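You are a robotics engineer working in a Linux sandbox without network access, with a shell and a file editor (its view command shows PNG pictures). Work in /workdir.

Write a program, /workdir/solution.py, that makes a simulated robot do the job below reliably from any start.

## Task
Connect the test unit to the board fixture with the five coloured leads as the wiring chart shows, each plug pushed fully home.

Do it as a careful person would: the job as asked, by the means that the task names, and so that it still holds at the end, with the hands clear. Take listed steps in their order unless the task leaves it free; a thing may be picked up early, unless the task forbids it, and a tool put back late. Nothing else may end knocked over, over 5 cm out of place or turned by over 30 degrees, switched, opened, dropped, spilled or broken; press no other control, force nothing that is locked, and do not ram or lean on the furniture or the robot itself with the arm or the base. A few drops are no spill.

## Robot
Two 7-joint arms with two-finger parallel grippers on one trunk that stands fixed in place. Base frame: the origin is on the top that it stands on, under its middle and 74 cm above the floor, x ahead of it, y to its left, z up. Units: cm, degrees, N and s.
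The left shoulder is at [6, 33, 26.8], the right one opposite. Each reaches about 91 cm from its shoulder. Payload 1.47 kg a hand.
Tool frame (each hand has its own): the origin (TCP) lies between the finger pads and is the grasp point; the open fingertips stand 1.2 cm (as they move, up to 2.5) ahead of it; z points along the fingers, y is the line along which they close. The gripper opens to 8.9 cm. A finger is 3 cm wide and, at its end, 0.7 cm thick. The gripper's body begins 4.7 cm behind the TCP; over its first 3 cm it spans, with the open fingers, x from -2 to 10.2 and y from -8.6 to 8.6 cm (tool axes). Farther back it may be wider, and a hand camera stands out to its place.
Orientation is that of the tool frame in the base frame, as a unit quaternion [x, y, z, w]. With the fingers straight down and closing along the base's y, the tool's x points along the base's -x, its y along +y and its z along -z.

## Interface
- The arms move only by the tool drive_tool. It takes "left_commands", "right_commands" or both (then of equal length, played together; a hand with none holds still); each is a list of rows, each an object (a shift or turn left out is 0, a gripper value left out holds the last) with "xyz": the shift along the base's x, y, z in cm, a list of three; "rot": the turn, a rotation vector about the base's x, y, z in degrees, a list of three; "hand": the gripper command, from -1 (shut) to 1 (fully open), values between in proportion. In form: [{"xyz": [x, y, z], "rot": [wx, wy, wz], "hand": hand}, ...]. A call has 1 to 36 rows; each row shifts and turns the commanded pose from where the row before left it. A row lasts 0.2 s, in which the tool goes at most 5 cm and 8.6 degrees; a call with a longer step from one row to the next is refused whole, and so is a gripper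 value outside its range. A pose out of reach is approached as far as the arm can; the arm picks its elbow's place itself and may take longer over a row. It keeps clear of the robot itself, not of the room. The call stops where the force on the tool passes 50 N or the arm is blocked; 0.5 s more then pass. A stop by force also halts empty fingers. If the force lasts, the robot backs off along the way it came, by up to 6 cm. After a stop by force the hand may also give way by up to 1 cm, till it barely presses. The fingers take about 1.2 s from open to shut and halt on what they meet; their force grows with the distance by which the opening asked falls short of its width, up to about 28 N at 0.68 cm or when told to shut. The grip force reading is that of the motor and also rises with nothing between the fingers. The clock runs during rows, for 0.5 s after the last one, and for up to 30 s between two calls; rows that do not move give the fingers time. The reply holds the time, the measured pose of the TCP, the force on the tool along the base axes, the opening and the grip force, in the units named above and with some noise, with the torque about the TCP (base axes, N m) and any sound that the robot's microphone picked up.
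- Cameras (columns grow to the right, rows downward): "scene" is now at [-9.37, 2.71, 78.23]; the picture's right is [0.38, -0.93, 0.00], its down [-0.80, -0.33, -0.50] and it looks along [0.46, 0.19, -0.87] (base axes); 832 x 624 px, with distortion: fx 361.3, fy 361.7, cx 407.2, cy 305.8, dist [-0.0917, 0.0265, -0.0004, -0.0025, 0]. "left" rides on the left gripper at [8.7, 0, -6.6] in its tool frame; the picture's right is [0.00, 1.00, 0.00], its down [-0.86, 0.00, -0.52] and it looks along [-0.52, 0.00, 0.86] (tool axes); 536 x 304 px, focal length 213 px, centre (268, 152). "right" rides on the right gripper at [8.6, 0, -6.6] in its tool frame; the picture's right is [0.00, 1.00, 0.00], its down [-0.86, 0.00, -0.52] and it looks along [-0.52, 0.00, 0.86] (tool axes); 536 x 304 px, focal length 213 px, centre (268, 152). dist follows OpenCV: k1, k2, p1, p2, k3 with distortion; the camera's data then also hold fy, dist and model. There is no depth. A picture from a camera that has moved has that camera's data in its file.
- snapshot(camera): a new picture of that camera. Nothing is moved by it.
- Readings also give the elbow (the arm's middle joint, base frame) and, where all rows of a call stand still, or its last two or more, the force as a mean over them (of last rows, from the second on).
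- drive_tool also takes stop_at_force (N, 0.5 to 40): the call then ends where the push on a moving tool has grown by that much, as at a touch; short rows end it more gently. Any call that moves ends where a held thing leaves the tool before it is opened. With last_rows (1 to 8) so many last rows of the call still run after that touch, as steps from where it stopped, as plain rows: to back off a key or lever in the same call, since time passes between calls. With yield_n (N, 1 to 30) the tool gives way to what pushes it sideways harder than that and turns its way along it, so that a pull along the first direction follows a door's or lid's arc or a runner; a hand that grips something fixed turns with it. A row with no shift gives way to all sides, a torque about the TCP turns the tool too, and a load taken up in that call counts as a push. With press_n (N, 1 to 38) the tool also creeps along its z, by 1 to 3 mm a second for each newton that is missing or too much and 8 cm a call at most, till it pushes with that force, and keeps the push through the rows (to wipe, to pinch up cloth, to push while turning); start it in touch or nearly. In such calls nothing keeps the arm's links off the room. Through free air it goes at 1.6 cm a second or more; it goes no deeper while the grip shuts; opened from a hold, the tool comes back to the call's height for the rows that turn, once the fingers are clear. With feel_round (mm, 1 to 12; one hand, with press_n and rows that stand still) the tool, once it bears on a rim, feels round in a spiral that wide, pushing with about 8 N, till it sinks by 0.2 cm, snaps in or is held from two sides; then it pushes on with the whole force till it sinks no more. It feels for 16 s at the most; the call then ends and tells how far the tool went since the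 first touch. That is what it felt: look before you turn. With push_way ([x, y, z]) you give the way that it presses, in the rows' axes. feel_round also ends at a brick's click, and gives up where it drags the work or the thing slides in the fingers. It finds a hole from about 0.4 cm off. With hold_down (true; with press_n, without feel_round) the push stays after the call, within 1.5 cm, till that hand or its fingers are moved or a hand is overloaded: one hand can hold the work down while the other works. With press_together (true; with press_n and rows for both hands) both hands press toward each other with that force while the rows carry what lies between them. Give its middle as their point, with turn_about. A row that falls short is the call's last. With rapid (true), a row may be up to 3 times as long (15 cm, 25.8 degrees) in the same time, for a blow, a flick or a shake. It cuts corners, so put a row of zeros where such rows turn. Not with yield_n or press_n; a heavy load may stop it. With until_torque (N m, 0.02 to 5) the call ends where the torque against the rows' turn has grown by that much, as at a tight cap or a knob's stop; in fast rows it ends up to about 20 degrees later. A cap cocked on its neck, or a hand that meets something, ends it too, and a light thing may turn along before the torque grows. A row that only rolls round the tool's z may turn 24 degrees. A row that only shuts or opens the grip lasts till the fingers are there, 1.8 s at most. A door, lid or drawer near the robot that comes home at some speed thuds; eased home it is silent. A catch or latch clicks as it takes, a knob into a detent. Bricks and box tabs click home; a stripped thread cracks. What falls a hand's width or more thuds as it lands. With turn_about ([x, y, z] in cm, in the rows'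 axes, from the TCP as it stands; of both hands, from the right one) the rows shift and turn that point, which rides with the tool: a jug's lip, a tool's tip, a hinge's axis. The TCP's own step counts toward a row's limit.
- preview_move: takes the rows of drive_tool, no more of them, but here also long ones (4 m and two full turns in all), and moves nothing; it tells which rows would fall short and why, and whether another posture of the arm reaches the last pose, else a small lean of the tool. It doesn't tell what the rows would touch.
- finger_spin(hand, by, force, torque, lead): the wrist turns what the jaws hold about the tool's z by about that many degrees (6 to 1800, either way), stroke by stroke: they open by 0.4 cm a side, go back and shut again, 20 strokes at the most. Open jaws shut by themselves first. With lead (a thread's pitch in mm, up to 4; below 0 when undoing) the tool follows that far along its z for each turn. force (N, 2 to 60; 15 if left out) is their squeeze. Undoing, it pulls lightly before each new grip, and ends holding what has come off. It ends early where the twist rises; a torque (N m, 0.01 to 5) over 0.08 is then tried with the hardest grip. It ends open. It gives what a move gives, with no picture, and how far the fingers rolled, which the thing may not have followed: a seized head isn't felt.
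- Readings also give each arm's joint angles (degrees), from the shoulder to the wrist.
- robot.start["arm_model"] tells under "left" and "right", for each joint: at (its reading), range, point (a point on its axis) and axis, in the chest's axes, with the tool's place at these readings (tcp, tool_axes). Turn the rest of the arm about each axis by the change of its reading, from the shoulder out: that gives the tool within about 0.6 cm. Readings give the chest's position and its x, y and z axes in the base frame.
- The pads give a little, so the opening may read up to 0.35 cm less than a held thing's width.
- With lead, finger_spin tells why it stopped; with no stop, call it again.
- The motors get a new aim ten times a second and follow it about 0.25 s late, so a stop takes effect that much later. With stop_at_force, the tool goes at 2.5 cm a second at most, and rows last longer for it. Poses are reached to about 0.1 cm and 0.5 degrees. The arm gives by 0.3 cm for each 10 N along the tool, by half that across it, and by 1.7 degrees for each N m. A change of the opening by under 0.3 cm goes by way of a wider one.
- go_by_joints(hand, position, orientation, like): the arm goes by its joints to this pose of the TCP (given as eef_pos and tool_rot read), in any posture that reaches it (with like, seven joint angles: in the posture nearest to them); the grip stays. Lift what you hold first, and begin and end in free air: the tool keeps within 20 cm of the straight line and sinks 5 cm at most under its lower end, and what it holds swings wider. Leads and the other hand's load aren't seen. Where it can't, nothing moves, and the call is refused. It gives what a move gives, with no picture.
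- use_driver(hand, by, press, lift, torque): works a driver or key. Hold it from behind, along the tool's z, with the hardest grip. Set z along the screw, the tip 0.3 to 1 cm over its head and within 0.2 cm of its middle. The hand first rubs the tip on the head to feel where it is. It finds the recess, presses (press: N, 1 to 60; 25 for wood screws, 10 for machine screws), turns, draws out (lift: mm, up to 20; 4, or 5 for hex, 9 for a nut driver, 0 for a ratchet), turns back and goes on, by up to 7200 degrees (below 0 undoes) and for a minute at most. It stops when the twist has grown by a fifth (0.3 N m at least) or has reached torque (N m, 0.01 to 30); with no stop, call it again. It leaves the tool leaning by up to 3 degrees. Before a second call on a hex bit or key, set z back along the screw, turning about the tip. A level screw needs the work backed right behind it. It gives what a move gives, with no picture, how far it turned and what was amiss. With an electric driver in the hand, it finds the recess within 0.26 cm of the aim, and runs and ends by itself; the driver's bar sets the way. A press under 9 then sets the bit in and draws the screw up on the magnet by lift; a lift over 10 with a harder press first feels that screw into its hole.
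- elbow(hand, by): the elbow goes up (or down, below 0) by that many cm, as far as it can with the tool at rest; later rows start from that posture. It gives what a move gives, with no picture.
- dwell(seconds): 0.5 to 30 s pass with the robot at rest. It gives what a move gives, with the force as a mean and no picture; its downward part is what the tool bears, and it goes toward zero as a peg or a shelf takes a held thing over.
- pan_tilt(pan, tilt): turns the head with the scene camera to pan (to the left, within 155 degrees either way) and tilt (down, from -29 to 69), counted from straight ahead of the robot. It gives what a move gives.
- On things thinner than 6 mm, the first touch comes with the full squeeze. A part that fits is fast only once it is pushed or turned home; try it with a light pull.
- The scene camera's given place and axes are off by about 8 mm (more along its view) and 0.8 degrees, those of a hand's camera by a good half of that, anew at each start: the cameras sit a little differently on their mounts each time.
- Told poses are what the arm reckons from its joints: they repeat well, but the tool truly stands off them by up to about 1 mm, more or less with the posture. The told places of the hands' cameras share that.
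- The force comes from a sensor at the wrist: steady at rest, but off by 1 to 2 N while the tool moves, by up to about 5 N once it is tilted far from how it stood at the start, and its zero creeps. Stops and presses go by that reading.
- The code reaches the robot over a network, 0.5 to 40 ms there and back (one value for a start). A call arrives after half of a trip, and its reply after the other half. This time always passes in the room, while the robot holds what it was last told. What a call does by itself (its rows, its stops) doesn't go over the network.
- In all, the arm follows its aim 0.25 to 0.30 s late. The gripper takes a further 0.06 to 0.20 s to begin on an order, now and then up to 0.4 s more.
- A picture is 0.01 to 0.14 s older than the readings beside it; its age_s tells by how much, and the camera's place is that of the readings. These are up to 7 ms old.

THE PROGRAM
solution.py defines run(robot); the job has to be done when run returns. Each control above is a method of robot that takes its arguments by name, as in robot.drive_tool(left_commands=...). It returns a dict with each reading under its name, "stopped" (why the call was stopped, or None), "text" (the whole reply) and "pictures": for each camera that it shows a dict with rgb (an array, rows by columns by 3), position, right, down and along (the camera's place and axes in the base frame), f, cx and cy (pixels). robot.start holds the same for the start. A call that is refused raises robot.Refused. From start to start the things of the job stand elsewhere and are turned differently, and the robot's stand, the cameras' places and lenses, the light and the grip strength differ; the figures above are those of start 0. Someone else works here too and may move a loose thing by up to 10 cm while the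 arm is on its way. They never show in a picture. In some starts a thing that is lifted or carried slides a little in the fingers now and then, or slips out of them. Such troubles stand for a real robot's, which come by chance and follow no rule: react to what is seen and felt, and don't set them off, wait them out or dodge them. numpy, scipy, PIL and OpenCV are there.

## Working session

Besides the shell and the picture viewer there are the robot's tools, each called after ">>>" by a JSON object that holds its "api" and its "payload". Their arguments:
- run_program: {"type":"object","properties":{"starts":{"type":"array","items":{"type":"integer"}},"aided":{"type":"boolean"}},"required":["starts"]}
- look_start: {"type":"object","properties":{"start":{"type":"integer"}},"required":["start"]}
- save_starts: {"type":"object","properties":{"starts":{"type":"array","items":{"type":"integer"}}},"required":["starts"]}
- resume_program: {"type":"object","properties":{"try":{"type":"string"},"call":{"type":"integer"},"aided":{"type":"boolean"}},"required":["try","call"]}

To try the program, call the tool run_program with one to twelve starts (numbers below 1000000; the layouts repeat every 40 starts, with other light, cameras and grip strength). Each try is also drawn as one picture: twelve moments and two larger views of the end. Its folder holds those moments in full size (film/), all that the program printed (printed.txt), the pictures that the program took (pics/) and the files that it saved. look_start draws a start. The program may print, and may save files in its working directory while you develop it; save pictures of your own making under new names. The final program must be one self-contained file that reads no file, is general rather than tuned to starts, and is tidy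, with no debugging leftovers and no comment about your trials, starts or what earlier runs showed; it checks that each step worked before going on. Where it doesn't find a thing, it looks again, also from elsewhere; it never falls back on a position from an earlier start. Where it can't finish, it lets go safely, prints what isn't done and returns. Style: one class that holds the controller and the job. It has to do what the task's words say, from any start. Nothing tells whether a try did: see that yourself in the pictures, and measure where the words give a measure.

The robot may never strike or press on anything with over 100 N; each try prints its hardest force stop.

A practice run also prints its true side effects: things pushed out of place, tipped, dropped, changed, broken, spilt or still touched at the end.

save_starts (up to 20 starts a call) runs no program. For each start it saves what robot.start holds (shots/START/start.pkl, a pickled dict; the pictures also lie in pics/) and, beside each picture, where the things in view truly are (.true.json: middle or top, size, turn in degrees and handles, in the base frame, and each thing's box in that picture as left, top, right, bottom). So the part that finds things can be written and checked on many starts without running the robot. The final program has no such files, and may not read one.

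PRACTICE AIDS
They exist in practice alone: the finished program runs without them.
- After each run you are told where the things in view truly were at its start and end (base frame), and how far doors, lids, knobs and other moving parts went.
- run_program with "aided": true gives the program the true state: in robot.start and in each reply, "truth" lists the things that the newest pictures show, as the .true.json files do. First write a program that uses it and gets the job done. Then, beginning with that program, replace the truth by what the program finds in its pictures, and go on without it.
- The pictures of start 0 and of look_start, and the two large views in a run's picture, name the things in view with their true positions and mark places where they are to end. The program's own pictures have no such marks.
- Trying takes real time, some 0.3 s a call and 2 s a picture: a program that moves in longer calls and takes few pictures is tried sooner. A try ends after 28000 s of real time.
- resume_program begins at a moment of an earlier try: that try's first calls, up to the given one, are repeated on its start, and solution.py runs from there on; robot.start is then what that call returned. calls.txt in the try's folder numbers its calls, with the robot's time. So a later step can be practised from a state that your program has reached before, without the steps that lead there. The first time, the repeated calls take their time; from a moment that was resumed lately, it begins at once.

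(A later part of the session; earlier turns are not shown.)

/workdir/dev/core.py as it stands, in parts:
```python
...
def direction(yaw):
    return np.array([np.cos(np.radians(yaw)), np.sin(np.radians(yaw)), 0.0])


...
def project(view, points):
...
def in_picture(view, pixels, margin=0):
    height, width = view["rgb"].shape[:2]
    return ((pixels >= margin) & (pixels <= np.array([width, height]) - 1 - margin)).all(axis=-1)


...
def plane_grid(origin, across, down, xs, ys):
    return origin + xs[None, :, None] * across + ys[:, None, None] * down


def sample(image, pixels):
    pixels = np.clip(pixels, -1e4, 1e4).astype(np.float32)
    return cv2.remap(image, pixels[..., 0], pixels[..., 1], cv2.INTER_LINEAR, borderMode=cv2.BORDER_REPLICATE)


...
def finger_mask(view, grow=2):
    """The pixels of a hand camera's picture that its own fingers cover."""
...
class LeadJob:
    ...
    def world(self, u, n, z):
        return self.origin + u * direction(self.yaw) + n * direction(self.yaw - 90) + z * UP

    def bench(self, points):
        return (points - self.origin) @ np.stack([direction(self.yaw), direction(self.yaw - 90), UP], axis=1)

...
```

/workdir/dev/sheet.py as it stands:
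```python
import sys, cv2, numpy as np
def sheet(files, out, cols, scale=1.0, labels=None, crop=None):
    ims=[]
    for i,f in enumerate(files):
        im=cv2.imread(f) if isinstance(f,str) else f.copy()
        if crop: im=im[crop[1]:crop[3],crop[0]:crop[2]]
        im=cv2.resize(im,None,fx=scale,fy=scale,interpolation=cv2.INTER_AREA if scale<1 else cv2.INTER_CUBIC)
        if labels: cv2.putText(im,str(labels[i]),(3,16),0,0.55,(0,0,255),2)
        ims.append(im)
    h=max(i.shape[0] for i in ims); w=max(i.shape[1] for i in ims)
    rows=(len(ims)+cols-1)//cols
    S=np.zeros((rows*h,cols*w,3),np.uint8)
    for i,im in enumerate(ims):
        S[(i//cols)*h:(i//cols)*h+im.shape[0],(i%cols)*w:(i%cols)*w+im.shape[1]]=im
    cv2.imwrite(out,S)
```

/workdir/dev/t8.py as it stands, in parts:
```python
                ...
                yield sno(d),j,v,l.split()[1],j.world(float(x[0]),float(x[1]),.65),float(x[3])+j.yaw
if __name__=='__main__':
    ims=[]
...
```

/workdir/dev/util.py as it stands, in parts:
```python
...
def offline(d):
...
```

```bash
cd /workdir && cat dev/p6_see.py dev/p2_leads.py
```

```text
    # ------------------------------------------------------------ seeing the leads

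    def map_points(self, height):
        return plane_grid(self.world(0, 0, height), direction(self.yaw), direction(self.yaw - 90), MAP_U, MAP_N)

    def on_open_bench(self, points):
        """Which points are clear of the boxes and of the robot's own feet."""
        local = self.bench(points)
        clear = (np.abs(local[..., 0]) > self.box_reach()) | (local[..., 1] > -0.4)
        return clear & (local[..., 1] < BENCH_EDGE) & (self.foot_distance(points) > FOOT_RADIUS + 0.7)

    def foot_distance(self, points):
        """How far points are from the nearest of the head's mast and the two arms' bases."""
        feet = [np.zeros(3)] + [self.model[hand]["point"][0] for hand in HANDS]
        return np.min([np.linalg.norm((points - foot - self.chest)[..., :2], axis=-1) for foot in feet], axis=0)

    def box_reach(self):
        return self.bench(self.rows["left"][1][:3])[0] + BOX_HALF_WIDTH

    def study(self, view, distance):
        """Add to a hand camera's view where it sees past the fingers and where each lead's colour shows."""
        view["free"] = ~finger_mask(view)
        points = self.map_points(0)[::4, ::4]
        pixels = project(view, points)
        local = self.bench(points)
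        plain = in_picture(view, pixels) & (local[..., 1] > 1) & (local[..., 1] < 24) & self.on_open_bench(points)
        plain &= sample(view["free"].astype(np.float32), pixels) > 0.99
        colours = sample(view["rgb"], pixels)[plain] if plain.sum() > 30 else view["rgb"][view["free"]]
        view["cover"] = coverage(view["rgb"], np.median(colours, axis=0), view["focal"][0] / distance)
        return view

    def lead_map(self, view, height):
        """The view's colours on a level grid over the bench, and which cells it sees."""
        points = self.map_points(height)
        pixels = project(view, points)
        seen = in_picture(view, pixels, 1) & self.on_open_bench(points)
        seen &= sample(view["free"].astype(np.float32), pixels) > 0.99
        return np.array([sample(layer, pixels) * seen for layer in view["cover"]]), seen

    def find_plugs(self, view, colours):
        """The plugs of these colours that a view shows lying on the bench."""
        layers, _ = self.lead_map(view, BODY_HALF)
        points = self.map_points(BODY_HALF)
        plugs = []
        for colour in colours:
            solid = (layers[COLOURS.index(colour)] > 0.5).astype(np.uint8)
            bulk = cv2.GaussianBlur(solid.astype(np.float32), (0, 0), 0.65 / MAP_STEP)
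            peaks = np.argwhere((bulk > 0.47) & (bulk == ndimage.maximum_filter(bulk, int(3 / MAP_STEP))))
            for i, j in sorted(peaks.tolist(), key=lambda peak: -bulk[tuple(peak)])[:4]:
                near = np.linalg.norm(points - points[i, j], axis=2)
                tail = points[(solid > 0) & (near > 2.3) & (near < 4.0)]
                ways = [bearing(points[i, j] - spot) for spot in tail]
                headings = [max(ways, key=lambda way: np.sum(np.abs(wrap(np.array(ways) - way)) < 15))] if ways else []
                plug = fit_lying(view, colour, points[i, j], headings or [self.yaw])
                if plug["overlap"] < 0.82:
                    plug = fit_lying(view, colour, points[i, j], plug["heading"] + np.arange(0, 360, 60))
                if plug["overlap"] > 0.55:
                    plugs.append(plug)
        return plugs

    def on_map(self, layer, points):
        local = self.bench(points)
        cells = [(local[..., 1] - MAP_N[0]) / MAP_STEP, (local[..., 0] - MAP_U[0]) / MAP_STEP]
        return ndimage.map_coordinates(layer, np.reshape(cells, (2, -1)), order=1, mode="nearest").reshape(local.shape[:-1])

    def room(self, colour):
        """A map of the distance to the nearest lead of any other colour."""
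        others = np.delete(self.layers, COLOURS.index(colour), axis=0).max(axis=0)
        return ndimage.distance_transform_edt(cv2.GaussianBlur(others, (0, 0), 0.8) < 0.35) * MAP_STEP

    def socket(self, hand, colour, box):
        """The mouth of a lead's socket in a box, as this hand has measured it, and the way into it."""
        row = self.rows[hand][box]
        return socket_places(row)[self.wiring[colour][box]], direction(row[3] + 90)

    def seated_pixels(self, view, colour, box):
        """Pixels along the plug that sits in a socket."""
        mouth, inward = self.socket(HANDS[box], colour, box)
        return project(view, mouth - np.outer(np.linspace(1.0, 3.0, 12), inward))

    def standing_out(self, view, colour, box):
        """How far a plug stands out from being home in its socket, or None if the view shows no plug there."""
        mouth, inward = self.socket(HANDS[box], colour, box)
        axes = plug_axes(bearing(inward))
        gap, overlap = fit_outline([view], colour, lambda x: (mouth - inward * (BODY_LENGTH / 2 + x[0]), axes),
                                   [0.0], np.ones(1))
        print("seated", colour, box, round(gap[0], 2), round(overlap, 2))  # DEV
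        return gap[0] if overlap > 0.55 and gap[0] < PIN_LENGTH else None

    def note_leads(self, view, candidates):
        """Add what a view shows to the map of the leads and to the list of possible plugs."""
        layers, seen = self.lead_map(view, CABLE_RADIUS)
        distance = np.where(seen, np.linalg.norm(self.map_points(0) - view["at"], axis=2), np.inf)
        self.layers = np.where(distance < self.map_range, layers, self.layers).astype(np.float32)
        self.map_range = np.minimum(distance, self.map_range)
        for plug in self.find_plugs(view, [colour for colour in COLOURS if self.free_ends(colour)]):
            pixel = project(view, plug["at"])
            seated = [self.seated_pixels(view, colour, box) for colour, box in self.plugged if colour == plug["colour"]]
            if in_picture(view, pixel, 18) and all(np.linalg.norm(line - pixel, axis=1).min() > 12 for line in seated):
                plug["merit"] = plug["overlap"] - 0.008 * np.linalg.norm(plug["at"] - view["at"])
                plug["hidden"] = overlaid(view, plug)
                candidates.append(plug)

    def free_ends(self, colour):
        return [box for box in (0, 1) if (colour, box) not in self.plugged]

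    def sort_plugs(self, candidates):
        """Keep the best candidates, one for each end that is not plugged in, and give each its box."""
        self.loose = []
        for colour in COLOURS:
            boxes, kept = self.free_ends(colour), []
            taken = [place for shade, place in self.phantoms if shade == colour]
            for plug in sorted(candidates, key=lambda plug: -plug["merit"]):
                if plug["colour"] == colour and all(np.linalg.norm(plug["at"] - place) > 3.5 for place in taken):
                    kept.append(plug)
                    taken.append(plug["at"])
            kept = sorted(kept[:len(boxes)], key=lambda plug: self.bench(plug["at"])[0])
            if len(kept) == 1 and self.bench(kept[0]["at"])[0] > 0:
                boxes.reverse()
            self.loose += [dict(plug, box=box) for plug, box in zip(kept, boxes)]
        return len(self.loose) + len(self.plugged) == 2 * len(COLOURS)

    def take_stock(self):
        """Look over the bench for the loose plugs and the cables."""
        self.withdraw()
        views = [self.study(self.look(hand), 33) for hand in HANDS]
        self.layers = np.zeros((len(COLOURS), len(MAP_N), len(MAP_U)), np.float32)
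        self.map_range = np.full(self.layers.shape[1:], np.inf)
        candidates = []
        for view in views:
            self.note_leads(view, candidates)
        for hand, u, n, z, swing in (("right", -16, 10, 18, 0), ("left", 16, 10, 18, 0),
                                     ("right", -28, 12, 22, 40), ("left", 34, 8, 22, -20)):
            if self.sort_plugs(candidates):
                return
            self.move(hand, self.facing(u, n, z, swing), rest=2)
            self.note_leads(self.study(self.look(hand), z + 9), candidates)
            self.go_home(hand)
        if not self.sort_plugs(candidates):
            self.phantoms, self.in_doubt = [], True


# ---------------------------------------------------------------- leads and plugs

# Each lead's red, green and blue as multiples of the bench top's.
TINTS = np.array([[1.66, 0.50, 0.43], [1.97, 1.38, 0.34], [0.49, 0.95, 0.51], [0.50, 0.68, 1.15]])


def tip_ahead(opening):
    """How far the fingertips stand ahead of the TCP; they swing on links as they open."""
    return TIP_AHEAD - 5.5 + np.sqrt(5.5 ** 2 - (opening / 2 - 0.83) ** 2)


def finger_blocks(opening):
    """One finger as blocks (x, x, y, y, z, z) in the tool frame."""
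    pad, tip = opening / 2, tip_ahead(opening)
    return [(-FINGER_HALF, FINGER_HALF, pad, pad + 0.75, tip - 1.9, tip),
            (-FINGER_HALF, FINGER_HALF, pad, pad + 1.4, tip - 3.9, tip - 1.9),
            (-1.0, 1.0, pad, pad + 2.0, tip - 4.7, tip - 3.9),
            (-1.0, 1.0, pad, pad + 2.6, tip - 5.4, tip - 4.7),
            (-1.0, 1.0, pad, pad + 3.2, tip - 6.3, tip - 5.4),
            (-1.0, 1.0, pad, pad + 3.8, tip - 7.2, tip - 6.3)]


def block_corners(block):
    return np.array(list(itertools.product(block[0:2], block[2:4], block[4:6])))


def hand_points(opening):
    """Points all over the fingers, the gripper's body, the camera and the motor, in the tool frame."""
    fingers = finger_blocks(opening)
    blocks = fingers + [(x0, x1, -y1, -y0, z0, z1) for x0, x1, y0, y1, z0, z1 in fingers]
    blocks += [(-2, 3.5, -6, 6, -14, -4.7), (3.5, 10.4, -2.4, 2.4, -10, -4.7), (-6, -2, -3, 3, -14, -8.5)]
    edges = [[np.linspace(low, high, int((high - low) / 1.2) + 2) for low, high in np.reshape(block, (3, 2))]
             for block in blocks]
    return np.concatenate([np.stack(np.meshgrid(*edge), axis=-1).reshape(-1, 3) for edge in edges])


HAND_POINTS = hand_points(GRASP_OPENING)
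TIP_POINTS = np.array(list(itertools.product(
    np.linspace(-FINGER_HALF, FINGER_HALF, 9), np.linspace(-1, 1, 11) * (GRASP_OPENING / 2 + 0.75), [TIP_AHEAD])))


def raised(pose, height):
    """The pose drawn back along the fingers until the TCP is at the given height."""
    along = tool_axes(pose)[:, 2]
    return np.r_[pose[:3] + along * (height - pose[2]) / along[2], pose[3:]]


def block_distance(points, low, high):
    beyond = np.maximum(np.array(low) - points, points - np.array(high))
    return np.linalg.norm(np.maximum(beyond, 0), axis=-1) + np.minimum(beyond.max(axis=-1), 0)


def finger_mask(view, grow=2):
    """The pixels of a hand camera's picture that its own fingers cover."""
    mask = np.zeros(view["rgb"].shape[:2], np.uint8)
    place, axes = view["tool"]
    for block in finger_blocks(view["opening"]):
        for side in (1, -1):
            corners = project(view, place + (block_corners(block) * [1, side, 1]) @ axes.T)
            cv2.fillConvexPoly(mask, cv2.convexHull(np.round(corners).astype(np.int32)), 1)
    return cv2.dilate(mask, np.ones((2 * grow + 1,) * 2, np.uint8)) > 0


def coverage(rgb, bench_colour, scale):
    """For each of the five colours, how much of each pixel a lead of that colour covers. Scale is in pixels a cm."""
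    ratio = (cv2.GaussianBlur(rgb.astype(np.float32), (0, 0), 0.5) + 4) / (bench_colour + 4).astype(np.float32)
    level = ratio.mean(axis=2)
    chroma = ratio / level[..., None] - 1
    pure = TINTS / TINTS.mean(axis=1, keepdims=True) - 1
    size = np.linalg.norm(pure, axis=1)
    share = chroma @ (pure / size[:, None]).T.astype(np.float32)
    nearest = share.argmax(axis=2)[..., None] == np.arange(4)
    tinted = np.clip((share / size - 0.2) / 0.6, 0, 1) * nearest

    def disc(size):
        return cv2.getStructuringElement(cv2.MORPH_ELLIPSE, (int(size * scale) | 1,) * 2)

    def against_ground(size):
        return level / np.minimum(cv2.morphologyEx(cv2.GaussianBlur(level, (0, 0), 0.7), cv2.MORPH_CLOSE, disc(size)), 1.1)

    # Shadows keep the bench's blue cast and are soft; black plastic is neutral, and a cable is a sharp line.
    coloured = np.clip(2 * cv2.dilate(tinted.max(axis=2).astype(np.float32), np.ones((3, 3))), 0, 1)
    warmth = cv2.GaussianBlur(chroma[..., 0] - chroma[..., 2], (0, 0), 0.5)
    plain = ((coloured < 0.1) & (np.abs(level - 1) < 0.3) & (np.abs(warmth) < 0.14)).astype(np.float32)
    window = (int(5 * scale),) * 2
    warmth -= cv2.blur(warmth * plain, window) / (cv2.blur(plain, window) + 0.02)
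    shade = against_ground(3.2)
    solid = np.clip(14 * warmth + 5 * (0.6 - shade), 0, 1) * np.clip((0.9 - shade) / 0.15, 0, 1) * (1 - coloured)
    thin = np.clip((0.82 - against_ground(0.9)) / 0.2, 0, 1) * np.clip((warmth + 0.15) / 0.1, 0, 1) * (1 - coloured)
    bulky = cv2.dilate(cv2.erode((solid > 0.5).astype(np.uint8), disc(0.7)), disc(2.2))
    dark = np.maximum(solid, thin * (1 - bulky) * np.clip((0.85 - level) / 0.15, 0, 1))
    return np.concatenate([tinted.transpose(2, 0, 1), dark[None]]).astype(np.float32)


def plug_hulls():
    """The plug's body, sleeve and first bit of cable as convex point sets: x toward the pin, from the body's middle."""
    def ring(x, radius):
        angle = np.arange(8) * np.pi / 4
        return np.stack([np.full(8, x), radius * np.cos(angle), radius * np.sin(angle)], axis=1)

    half = np.array([BODY_LENGTH / 2, BODY_HALF, BODY_HALF])
    signs = np.array(list(itertools.product((-1, 1), repeat=3)))
    body = np.concatenate([signs * (half - 0.1 * (1 - axis)) for axis in np.eye(3)])
    back, neck = -half[0], -half[0] - SLEEVE_LENGTH
    return [body, np.r_[ring(back, 0.44), ring(neck, 0.3)],
            np.r_[ring(neck, CABLE_RADIUS), ring(neck - 0.8, CABLE_RADIUS)]]


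PLUG_HULLS = plug_hulls()


def plug_axes(heading, pitch=0.0):
    return Rotation.from_euler("ZY", [heading, -pitch], degrees=True).as_matrix()


def outside_outline(view, middle, axes, pixels, hulls=PLUG_HULLS):
    """How many pixels each of the given pixels lies outside a plug's outline; below 0 inside it."""
    distance = np.full(len(pixels), np.inf)
    for hull in hulls:
        corners = project(view, middle + hull @ axes.T)
        outline = corners[cv2.convexHull(corners.astype(np.float32), returnPoints=False)[:, 0]]
        edges = np.roll(outline, -1, axis=0) - outline
        normals = edges[:, ::-1] * [1, -1] / (np.linalg.norm(edges, axis=1, keepdims=True) + 1e-9)
        distance = np.minimum(distance, (pixels @ normals.T - (outline * normals).sum(axis=1)).max(axis=1))
    return distance


def pixels_around(view, middle, axes, margin, usable):
    """The usable pixels on a plug's outline or within a margin (cm) of it."""
    reach = margin * view["focal"][0] / np.linalg.norm(middle - view["at"])
    corners = project(view, middle + np.concatenate(PLUG_HULLS) @ axes.T)
    size = np.array(usable.shape[::-1])
    low = np.clip(corners.min(axis=0) - reach, 0, size).astype(int)
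    high = np.clip(corners.max(axis=0) + reach + 1, 0, size).astype(int)
    pixels = np.argwhere(usable[low[1]:high[1], low[0]:high[0]])[:, ::-1] + low
    return pixels[outside_outline(view, middle, axes, pixels) < reach]


def fit_outline(views, colour, placing, start, spread):
    """Fit placing(x) -> (middle, axes) to a plug's outline in the views. Returns x and the overlap (0 to 1)."""
    x = np.array(start, float)
    index = COLOURS.index(colour)
    for blur, margin in ((4.0, 1.0), (1.6, 0.45)):
        data = []
        for view in views:
            others = np.delete(view["cover"], index, axis=0)[:3 if colour != "black" else 4].max(axis=0)
            pixels = pixels_around(view, *placing(x), margin, view["free"] & (others < 0.4))
            data.append((view, pixels, view["cover"][index][pixels[:, 1], pixels[:, 0]]))
        seen = np.concatenate([part[2] for part in data])
        if len(seen) < 20:
            return x, 0.0

        def drawn(y):
            middle, axes = placing(y)
            return np.concatenate([np.clip(0.5 - outside_outline(view, middle, axes, pixels) / blur, 0, 1)
                                   for view, pixels, _ in data])

        x = x + spread * least_squares(lambda step: np.r_[drawn(x + spread * step) - seen, (x - start) / spread + step],
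                                       np.zeros(len(x)), xtol=1e-3, ftol=1e-4, max_nfev=15).x
    model = drawn(x)
    return x, float(np.minimum(model, seen).sum() / (np.maximum(model, seen).sum() + 1e-6))


def lying(x):
    return np.array([x[0], x[1], BODY_HALF]), plug_axes(x[2])


def fit_lying(view, colour, place, headings):
    """The best of several fits of a plug that lies on the bench: its colour, middle, heading and overlap."""
    fits = [fit_outline([view], colour, lying, [place[0], place[1], heading], np.array([2.0, 2.0, 60.0]))
            for heading in headings]
    x, overlap = max(fits, key=lambda fit: fit[1])
    return {"colour": colour, "at": lying(x)[0], "heading": x[2], "overlap": overlap}


def overlaid(view, plug):
    """How much of a level plug's body something else hides in a picture; another lead's tint counts double."""
    axes = plug_axes(plug["heading"])
    pixels = pixels_around(view, plug["at"], axes, 0, view["free"])
    pixels = pixels[outside_outline(view, plug["at"], axes, pixels, PLUG_HULLS[:1]) < -2.5]
    if len(pixels) == 0:
        return 0.0
    cover = view["cover"][:, pixels[:, 1], pixels[:, 0]]
    own = COLOURS.index(plug["colour"])
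    foreign = cover[[index for index in range(len(TINTS)) if index != own]].max(axis=0) > 0.4
    return float(foreign.mean() + (cover[own] < 0.3).mean())


def trailed(end, puller, length):
    """Where a loose end comes to lie when the point a length of cable away from it is taken to puller."""
    reach = np.linalg.norm((end - puller)[..., :2], axis=-1, keepdims=True)
    return puller + (end - puller) * np.minimum(length / (reach + 1e-6), 1)
```

```bash
cd /workdir && cat dev/p3_chart.py dev/util.py dev/sl.py; ls runs | tail -20
```

```text
# ---------------------------------------------------------------- the chart and the labels

# The chart's inks as multiples of its paper's red, green and blue, in the order of COLOURS.
INKS = np.array([[0.88, 0.25, 0.22], [0.98, 0.80, 0.20], [0.22, 0.62, 0.33], [0.18, 0.35, 0.80], [0.25, 0.25, 0.25]])
# Its easel's lean, and the length of a lead's bar on it in rows' heights.
CHART_LEAN, BAR_LENGTH = 30.0, 3.55


def rays_through(view, pixels):
    """The lines of sight through pixels of a hand camera's picture."""
    return np.c_[(pixels - view["centre"]) / view["focal"], np.ones(len(pixels))] @ view["axes"].T


def tinted_bars(view):
    """For each colour but black, the slim bars of that ink in a picture, as the lines of sight to their ends."""
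    rgb = cv2.GaussianBlur(view["rgb"].astype(np.float32), (0, 0), 0.6)
    paper = cv2.blur(cv2.morphologyEx(rgb, cv2.MORPH_CLOSE, np.ones((21, 21))), (5, 5))
    share = (1 - rgb / (paper + 1)) @ ((1 - INKS) / np.linalg.norm(1 - INKS, axis=1, keepdims=True)).T
    bars = [[] for _ in TINTS]
    for index, found in enumerate(bars):
        inked = (share[..., index] > 0.35) & (share[..., index] > share.max(axis=2) - 1e-6)
        labels, _ = ndimage.label(ndimage.binary_dilation(ndimage.binary_opening(inked, np.ones((2, 2))), np.ones((3, 11))))
        for number, box in enumerate(ndimage.find_objects(labels), 1):
            pixels = np.argwhere((labels[box] == number) & inked[box])[:, ::-1] + [box[1].start, box[0].start]
            if len(pixels) < 80:
                continue
            _, spread, ways = np.linalg.svd(pixels - pixels.mean(axis=0), full_matrices=False)
            along = pixels @ ways[0]
            if spread[0] > 4 * spread[1] and 35 < np.ptp(along) < 220:
                tips = np.array([pixels[along < along.min() + 5].mean(axis=0), pixels[along > along.max() - 5].mean(axis=0)])
                found.append(rays_through(view, tips[np.argsort(-tips[:, 0])]))
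    return bars


def chart_rows(view):
    """Find the chart by its bars, one above the other.

    Returns where each colour's bar begins and the sheet's axes, a row's height long, all drawn to
    an arbitrary distance from the camera; or None.
    """
    sheets = []
    for rays in map(np.array, itertools.islice(itertools.product(*tinted_bars(view)), 2000)):
        if rays[..., 2].max() > -0.02:
            continue
        level = rays / -rays[..., 2:]
        across = unit(((level[:, 1] - level[:, 0]) / (level[:, 0] ** 2).sum(axis=1, keepdims=True)).sum(axis=0))
        upward = turn(-CHART_LEAN * across) @ UP
        ends = rays / (rays @ np.cross(upward, across))[..., None]
        pitch = np.linalg.norm(ends[:, 1] - ends[:, 0], axis=1).mean() / BAR_LENGTH
        drawn = (ends - ends[:, 0].mean(axis=0)) @ np.array([across, upward]).T / pitch
        heights = drawn[..., 1].mean(axis=1)
        slots = np.round(heights - heights.min()).astype(int)
        misfit = (drawn - [[[0, slot - slots.mean()], [BAR_LENGTH, slot - slots.mean()]] for slot in slots]).std()
        if len(set(slots)) == 4 and slots.max() < 5 and misfit < 0.15:
            sheets.append((misfit, view["at"] + ends[:, 0], across * pitch, upward * pitch, slots))
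    if not sheets:
        return None
    _, starts, across, upward, slots = min(sheets, key=lambda sheet: sheet[0])
    line = np.polyfit(slots, starts, 1)
    spare = [line[0] * slot + line[1] for slot in range(slots.max() - 4, 5) if slot not in slots]
    strokes = project(view, np.array(spare)[:, None] + np.outer(np.linspace(0, BAR_LENGTH, 30), across))
    return [*starts, spare[np.percentile(sample(grey(view), strokes), 80, axis=1).argmin()]], across, upward


def writing(view, origin, across, upward, xs, ys):
    """The writing on a patch of a plane, cropped and brought to a standard size; None if it is out of the picture."""
    pixels = project(view, plane_grid(origin, across, upward, np.linspace(*xs, 160), np.linspace(*ys, 60)[::-1]))
    if not in_picture(view, pixels).all():
        return None
    patch = sample(grey(view), pixels)
    ink = np.clip(1 - patch / np.percentile(patch, 80, axis=0).clip(np.median(patch)), 0, 1)
    marks, count = ndimage.label(ink > 0.5 * np.percentile(ink, 99), np.ones((3, 3)))
    middle = np.isin(marks, marks[22:38]) & (marks > 0)
    if not middle.any():
        return None
    crop = ink[ndimage.find_objects(middle.astype(int))[0]]
    crop = cv2.GaussianBlur(cv2.resize(crop, (72, 24), interpolation=cv2.INTER_AREA), (0, 0), 1.5)
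    return unit(crop - crop.mean()).ravel()


def chart_entries(view):
    """What the chart says at the two ends of each colour's bar, or None if it can't all be seen."""
    sheet = chart_rows(view)
    if sheet is None:
        return None
    starts, across, upward = sheet
    entries = [[writing(view, start, across, upward, span, (-0.35, 0.65)) for start in starts]
               for span in ((-1.5, -0.3), (BAR_LENGTH + 0.25, BAR_LENGTH + 3.5))]
    return None if any(entry is None for column in entries for entry in column) else np.array(entries)


def socket_labels(view, row):
    """What is written over each socket of a row, or None if it can't all be seen."""
    labels = [writing(view, place, direction(row[3]), UP, (-1.88, 1.88), (1.15, 3.7)) for place in socket_places(row)]
    return None if any(label is None for label in labels) else np.array(labels)


def pair_up(likeness):
    """The best socket for each colour, and by how much that pairing beats the next best."""
    totals = sorted(((likeness[range(5), order].sum(), order) for order in itertools.permutations(range(5))), reverse=True)
    return totals[0][1], totals[0][0] - totals[1][0]
import sys,pickle,glob,json,os; sys.path.insert(0,'/workdir/dev')
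import numpy as np, cv2
from sheet import sheet
def load_dump(d):
    D=pickle.load(open(d+'/dump.pkl','rb'))
    for v in D['views']:
        v['told']['rgb']=cv2.imdecode(v['told'].pop('png'),1)
    return D
def truth(s):
    return [t for t in json.load(open(f'/workdir/shots/{s}/pics/000_scene.true.json'))['things'] if 'plug' in t['name']]
def runs(n): return sorted(glob.glob(f'/workdir/runs/{n:03d}_start*'),key=lambda d:int(d.split('start')[-1]))
def sno(d): return int(d.split('start')[-1])
def offline(d):
    import core
    D=load_dump(d); j=core.LeadJob.__new__(core.LeadJob)
    for k in ('mount','rows','origin','yaw','model','chest','wiring','plugged'): setattr(j,k,D.get(k))
    vs=[]
    for v in D['views']:
        w=core.corrected(v['told'],D['mount'].get(v['cam'],np.zeros(7))); w.update(tool=v['tool'],opening=v['opening'],tag=v['tag'],t=v['t'],cam=v['cam']); vs.append(w)
    return j,vs
# sl.py run [starts..] : compact log
import sys,re,glob
run=int(sys.argv[1]); want=sys.argv[2:]
for d in sorted(glob.glob(f'/workdir/runs/{run:03d}_start*'),key=lambda d:int(d.split('start')[-1])):
    s=d.split('start')[-1]
    if want and s not in want: continue
    out=[];t=0;last=None
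    for l in open(d+'/log.txt').read().split('\n'):
        m=re.match(r'\s*\[([\d.]+)\]',l)
        sq=lambda x:re.sub(r'\s+',' ',x).replace('[ ','[').replace(' ]',']')
        if m:
            t=float(m.group(1))
            for k in ('passed its limit','blocked','left the tool','pop','thud'):
                if k in l: out.append(f' !{k}@{t:.0f}')
            continue
        w=l.split()
        if not w or w[0] in('STOCK','rock'): continue
        if w[0]=='HANDLE': out.append(f"\n{t:.0f} H {w[1]}{w[2]} "+sq(' '.join(w[3:-1])).replace('(0, 0, 0)','').replace('right','R').replace('left','L'))
        elif w[0]=='closeup':
            if float(w[-2])<.8 or float(w[-1])>.05: out.append(f' cu{w[-2]}/{w[-1]}')
        elif w[0]=='push': out.append(' snap' if w[3]=='snap' else ' NO'+sq(l[l.index('['):l.index(']')+1]))
        elif w[0]=='PULL': out.append(f"\n{t:.0f} "+re.sub(r' (0\.6|2\.5|4\.)\]',']',sq(l)))
        elif w[0]=='seated':
            if float(w[3])>.25 and float(w[4])>.3 or .3<float(w[4])<.72: out.append(' '+l)
        elif w[0] in('chart','END') or l.startswith('Trace') : out.append('\n'+l)
        else: out.append(' '+sq(l))
    txt=''.join(out); L=txt.split('\n')
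    if not want:
        n=sum(bool(re.fullmatch(r'\d+ H \w+ \[[^]]*\] [RL] (\([^)]*\))? ?snap',x)) for x in L)
        L=[x for x in L if not re.fullmatch(r'\d+ H \w+ \[[^]]*\] [RL] (\([^)]*\))? ?snap',x) and not x.startswith('chart')]+[f'({n} plain)']
    print('==',s,'\n'.join(x[:200] for x in L[:32]))
010_start7
010_start8
011_start0
011_start12
011_start4
011_start5
012_start0
012_start12
012_start2
012_start4
012_start5
012_start7
013_start1
013_start11
013_start14
013_start2
013_start3
013_start5
013_start8
013_start9
```

```bash
cd /workdir && python3 dev/sl.py 13 | cut -c1-220; ls runs/013_start1 runs/013_start1/film; cat dev/t16.py; cat dev/sheet.py
```

```text
== 1 
48 PULL green 0 [-14.3 2.2] left [26. 3.4] [41.6 13.]
80 H green0 [2.5 3.9] R (0, 0, -13) !left the tool@90 caught 0.0 0.0
103 PULL green 0 [2.5 3.7] left [16.3 7.3] [27.2 22.6]
150 PULL black 0 [-22.4 2.1] right [-9.4 6.5] [5.6 22.6] !thud@172
211 PULL blue 0 [-4.4 18.7] left [23.6 10.9] [30.8 10.6]
334 H green1 [18.7 14.6] L  NO[-0.08 0.3 0.18] rocked True -0.4
534 H black1 [21. 12.2] L  cu0.74/0.71
576 PULL black 1 [21. 12.2] left [-1.2 18.] [-13.6 15.4]
END 7 1118.3
(6 plain)
== 2 
48 PULL yellow 0 [-7.7 3.5] left [5.4 7.5] [20. 21.4]
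115 H blue1 [28.3 2.3] L (0, 0, 13) NO[-0.01 0.24 0.24] rocked True -0.8
191 H black1 [23.9 11.5] L  cu0.76/0.02
196 H black1 [23.8 11.3] L  cu0.78/0.0 snap
430 H red0 [-33.2 17.9] R (0, 14, 0)
442 H red0 [-33.1 17.9] L  put down at [-23.8 18.8 3.]
END 10 518.8
(8 plain)
== 3 
167 PULL red 0 [-29.3 23.7] right [-24.3 23.1] [-22. 15.4]
231 H black1 [11.1 8.2] L  snap !passed its limit@260
END 10 467.6
(9 plain)
== 5 
49 H blue1 [26.2 3.4] L (0, 0, 13) put down at [21.7 15.2 3.]
86 PULL blue 0 [-22.3 2.5] left [5.7 6.7] [21.2 22.6]
120 PULL black 1 [9.5 1.3] left [2.9 6.4] [-8.8 22.6]
189 PULL yellow 1 [27.5 23.] left [17.9 23.4] [9.2 10.6]
224 PULL yellow 1 [19.4 14.5] left [11.1 11.6] [0.8 11.8]
258 PULL red 1 [16.8 10.3] left [14.7 14.7] [12.8 20.2]
403 H green0 [-22.1 15.8] R  cu0.75/0.0 snap
492 H black1 [2.1 15.8] L 
519 PULL black 1 [2.1 16.1] left [6.4 12.3] [14. 11.8]
622 H black1 [2.5 15.6] L  cu0.68/0.34 NO[-0.29 1.28 0.5] put down at [9.8 14. 3.3]
690 H black1 [13. 10.6] L  NO[0.01 0.23 0.62] rocked True 16.7
END 10 783.7
(8 plain)
== 8 
51 PULL black 1 [12.1 1.2] left [-1.3 6.7] [-35.2 19.]
552 H yellow1 [24.4 24.7] L  NO[0.04 0.07 0.14] rocked True -3.7
619 H red0 [-33.2 22.2] R  snap seated black 0 -0.01 0.71
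END 9 1078.2
(7 plain)
== 9 
50 PULL black 1 [24.1 1.7] left [2.6 8.] [-37.6 20.2]
297 PULL yellow 1 [27.2 13.7] left [13.1 15.5] [5.6 11.8]
351 H yellow1 [21.2 12.9] L  NO[0.11 0.29 0.16] rocked True -3.2
414 H black0 [-14.6 16.1] R (0, 0, -8) snap seated black 0 0.05 0.68
472 H red1 [14.7 19.2] L  NO[0.03 0.17 0.13] rocked True -3.0
592 H red0 [-34. 18.4] R (0, 14, 0)
604 H red0 [-33.9 18.5] L  put down at [-23.8 18.8 2.9]
677 H black1 [-48.6 4.9] L (180, 0, 0) put down at [17.7 20.2 2.7]
739 H black1 [16.5 19.3] L  NO[0.04 0.74 0.53] rocked True 14.2
END 10 789.8
(6 plain)
== 11 
83 H black1 [12.6 9.3] L  NO[0.05 0.12 0.19] rocked True -3.9
END 10 429.9
(9 plain)
== 14 
390 H red0 [-33. 18.] R (0, 14, 0)
402 H red0 [-33. 18.] L  put down at [-23.9 18.8 2.9]
END 10 481.4
(10 plain)
runs/013_start1:
calls.txt
dump.pkl
film
film.png
log.txt
pics
printed.txt
solution.py

runs/013_start1/film:
00_0s.png
01_36s.png
02_80s.png
03_121s.png
04_176s.png
05_244s.png
06_382s.png
07_529s.png
08_704s.png
09_823s.png
10_964s.png
11_1118s.png
from util import *
from core import *
ims=[]
for d in runs(12):
    j,vs=offline(d); fin=[v for v in vs if v['tag']=='run'][-2:]
    out=[]
    for box,v in enumerate(fin):
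        j.study(v,20)
        for c in COLOURS:
            mouth,inw=j.socket(HANDS[box],c,box)
            x,o=fit_outline([v],c,lambda x:(mouth-inw*(1.5+x[0]),plug_axes(bearing(inw))),[0.],np.array([1.]))
            out.append(f"{c[:3]}{x[0]:+.2f}/{o:.2f}")
        if sno(d) in(0,2,5): ims.append(v['rgb'][:,:,::-1])
    print(sno(d),' '.join(out))
sheet(ims,'/workdir/view/a.png',3,1.1)
import re
for d in runs(12):
    j,vs=offline(d); L=open(d+'/log.txt').read().split('\n'); out=[]
    H=[(float(l.split()[-1]),l.split()[1],l) for l in L if l.startswith('HANDLE')]
    for v in vs:
        if v['tag']=='pick_up':
            t,c,l=[h for h in H if h[0]<v['t']][-1]
            j.study(v,9); p,A=v['tool']
            plug=dict(colour=c,at=p+A@[-.6,0,2.1],heading=bearing(-A[:,0]))
            px=pixels_around(v,plug['at'],plug_axes(plug['heading']),0,v['free'])
            px=px[outside_outline(v,plug['at'],plug_axes(plug['heading']),px,PLUG_HULLS[:1])<-2.5]
            cov=v['cover'][:,px[:,1],px[:,0]]; k=COLOURS.index(c)
            out.append(f"{c[:3]}{(np.delete(cov[:4],k,0).max(0)>.4).mean() if k<4 else (cov[:4].max(0)>.4).mean():.2f}/{(cov[k]<.3).mean():.2f}")
    print(sno(d),' '.join(out))
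import sys, cv2, numpy as np
def sheet(files, out, cols, scale=1.0, labels=None, crop=None):
    ims=[]
    for i,f in enumerate(files):
        im=cv2.imread(f) if isinstance(f,str) else f.copy()
        if crop: im=im[crop[1]:crop[3],crop[0]:crop[2]]
        im=cv2.resize(im,None,fx=scale,fy=scale,interpolation=cv2.INTER_AREA if scale<1 else cv2.INTER_CUBIC)
        if labels: cv2.putText(im,str(labels[i]),(3,16),0,0.55,(0,0,255),2)
        ims.append(im)
    h=max(i.shape[0] for i in ims); w=max(i.shape[1] for i in ims)
    rows=(len(ims)+cols-1)//cols
    S=np.zeros((rows*h,cols*w,3),np.uint8)
    for i,im in enumerate(ims):
        S[(i//cols)*h:(i//cols)*h+im.shape[0],(i%cols)*w:(i%cols)*w+im.shape[1]]=im
    cv2.imwrite(out,S)
```

```bash
cd /workdir && cat > dev/mp.py <<'EOF'
# mp.py run start idx... : top-down maps from take_stock views
from util import *
from core import *
def topmap(j,views,U=(-60,60),N=(-6,32),step=0.12,h=0.3):
    us=np.arange(*U,step); ns=np.arange(*N,step)
    pts=plane_grid(j.world(0,0,h),direction(j.yaw),direction(j.yaw-90),us,ns)
    img=np.zeros(pts.shape[:2]+(3,),np.uint8); best=np.full(pts.shape[:2],np.inf)
    for v in views:
        px=project(v,pts); ok=in_picture(v,px,1)&(sample((~finger_mask(v)).astype(np.float32),px)>.99)&(((pts-v['at'])@v['axes'])[...,2]>1)
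        d=np.where(ok,np.linalg.norm(pts-v['at'],axis=2),np.inf); m=d<best
        img[m]=sample(v['rgb'],px)[m]; best=np.minimum(best,d)
    img=np.ascontiguousarray(img[:,:,::-1])
    for u in range(-60,61,10): cv2.putText(img,str(u),(int((u-U[0])/step)-8,img.shape[0]-3),0,.35,(255,255,255),1)
    for n in range(0,31,10): cv2.putText(img,str(n),(0,int((n-N[0])/step)+4),0,.35,(255,255,255),1)
    return img
def stocks(d):
    j,vs=offline(d); out=[]
    for v in vs:
        if v['tag'] in('take_stock','<listcomp>'):
            if out and abs(out[-1][0]['t']-v['t'])<0.5: out[-1].append(v)
            elif v['cam']=='right' and abs(j.bench(v['tool'][0])[2]-24)<1: out.append([v])
    return j,out
if __name__=='__main__':
    ims=[];labs=[]
    for a in sys.argv[1:]:
        r,s,idx=a.split(':'); j,S=stocks(f'/workdir/runs/{int(r):03d}_start{s}')
        for i in idx.split(','):
            if i[0]=='t': k=int(np.argmin([abs(x[0]['t']-float(i[1:])) for x in S]))
            else: k=int(i)
            ims.append(topmap(j,S[k])); labs.append(f"{r}/{s} t{S[k][0]['t']:.0f}")
    sheet(ims,'/workdir/view/a.png',2 if len(ims)>3 else 1,0.9 if len(ims)>3 else 1,labs)
EOF
cd dev && python3 mp.py 13:1:0,1 13:5:0,1 13:8:0,1 13:9:0,1 13:2:0,1
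```

```text
(no output)
```

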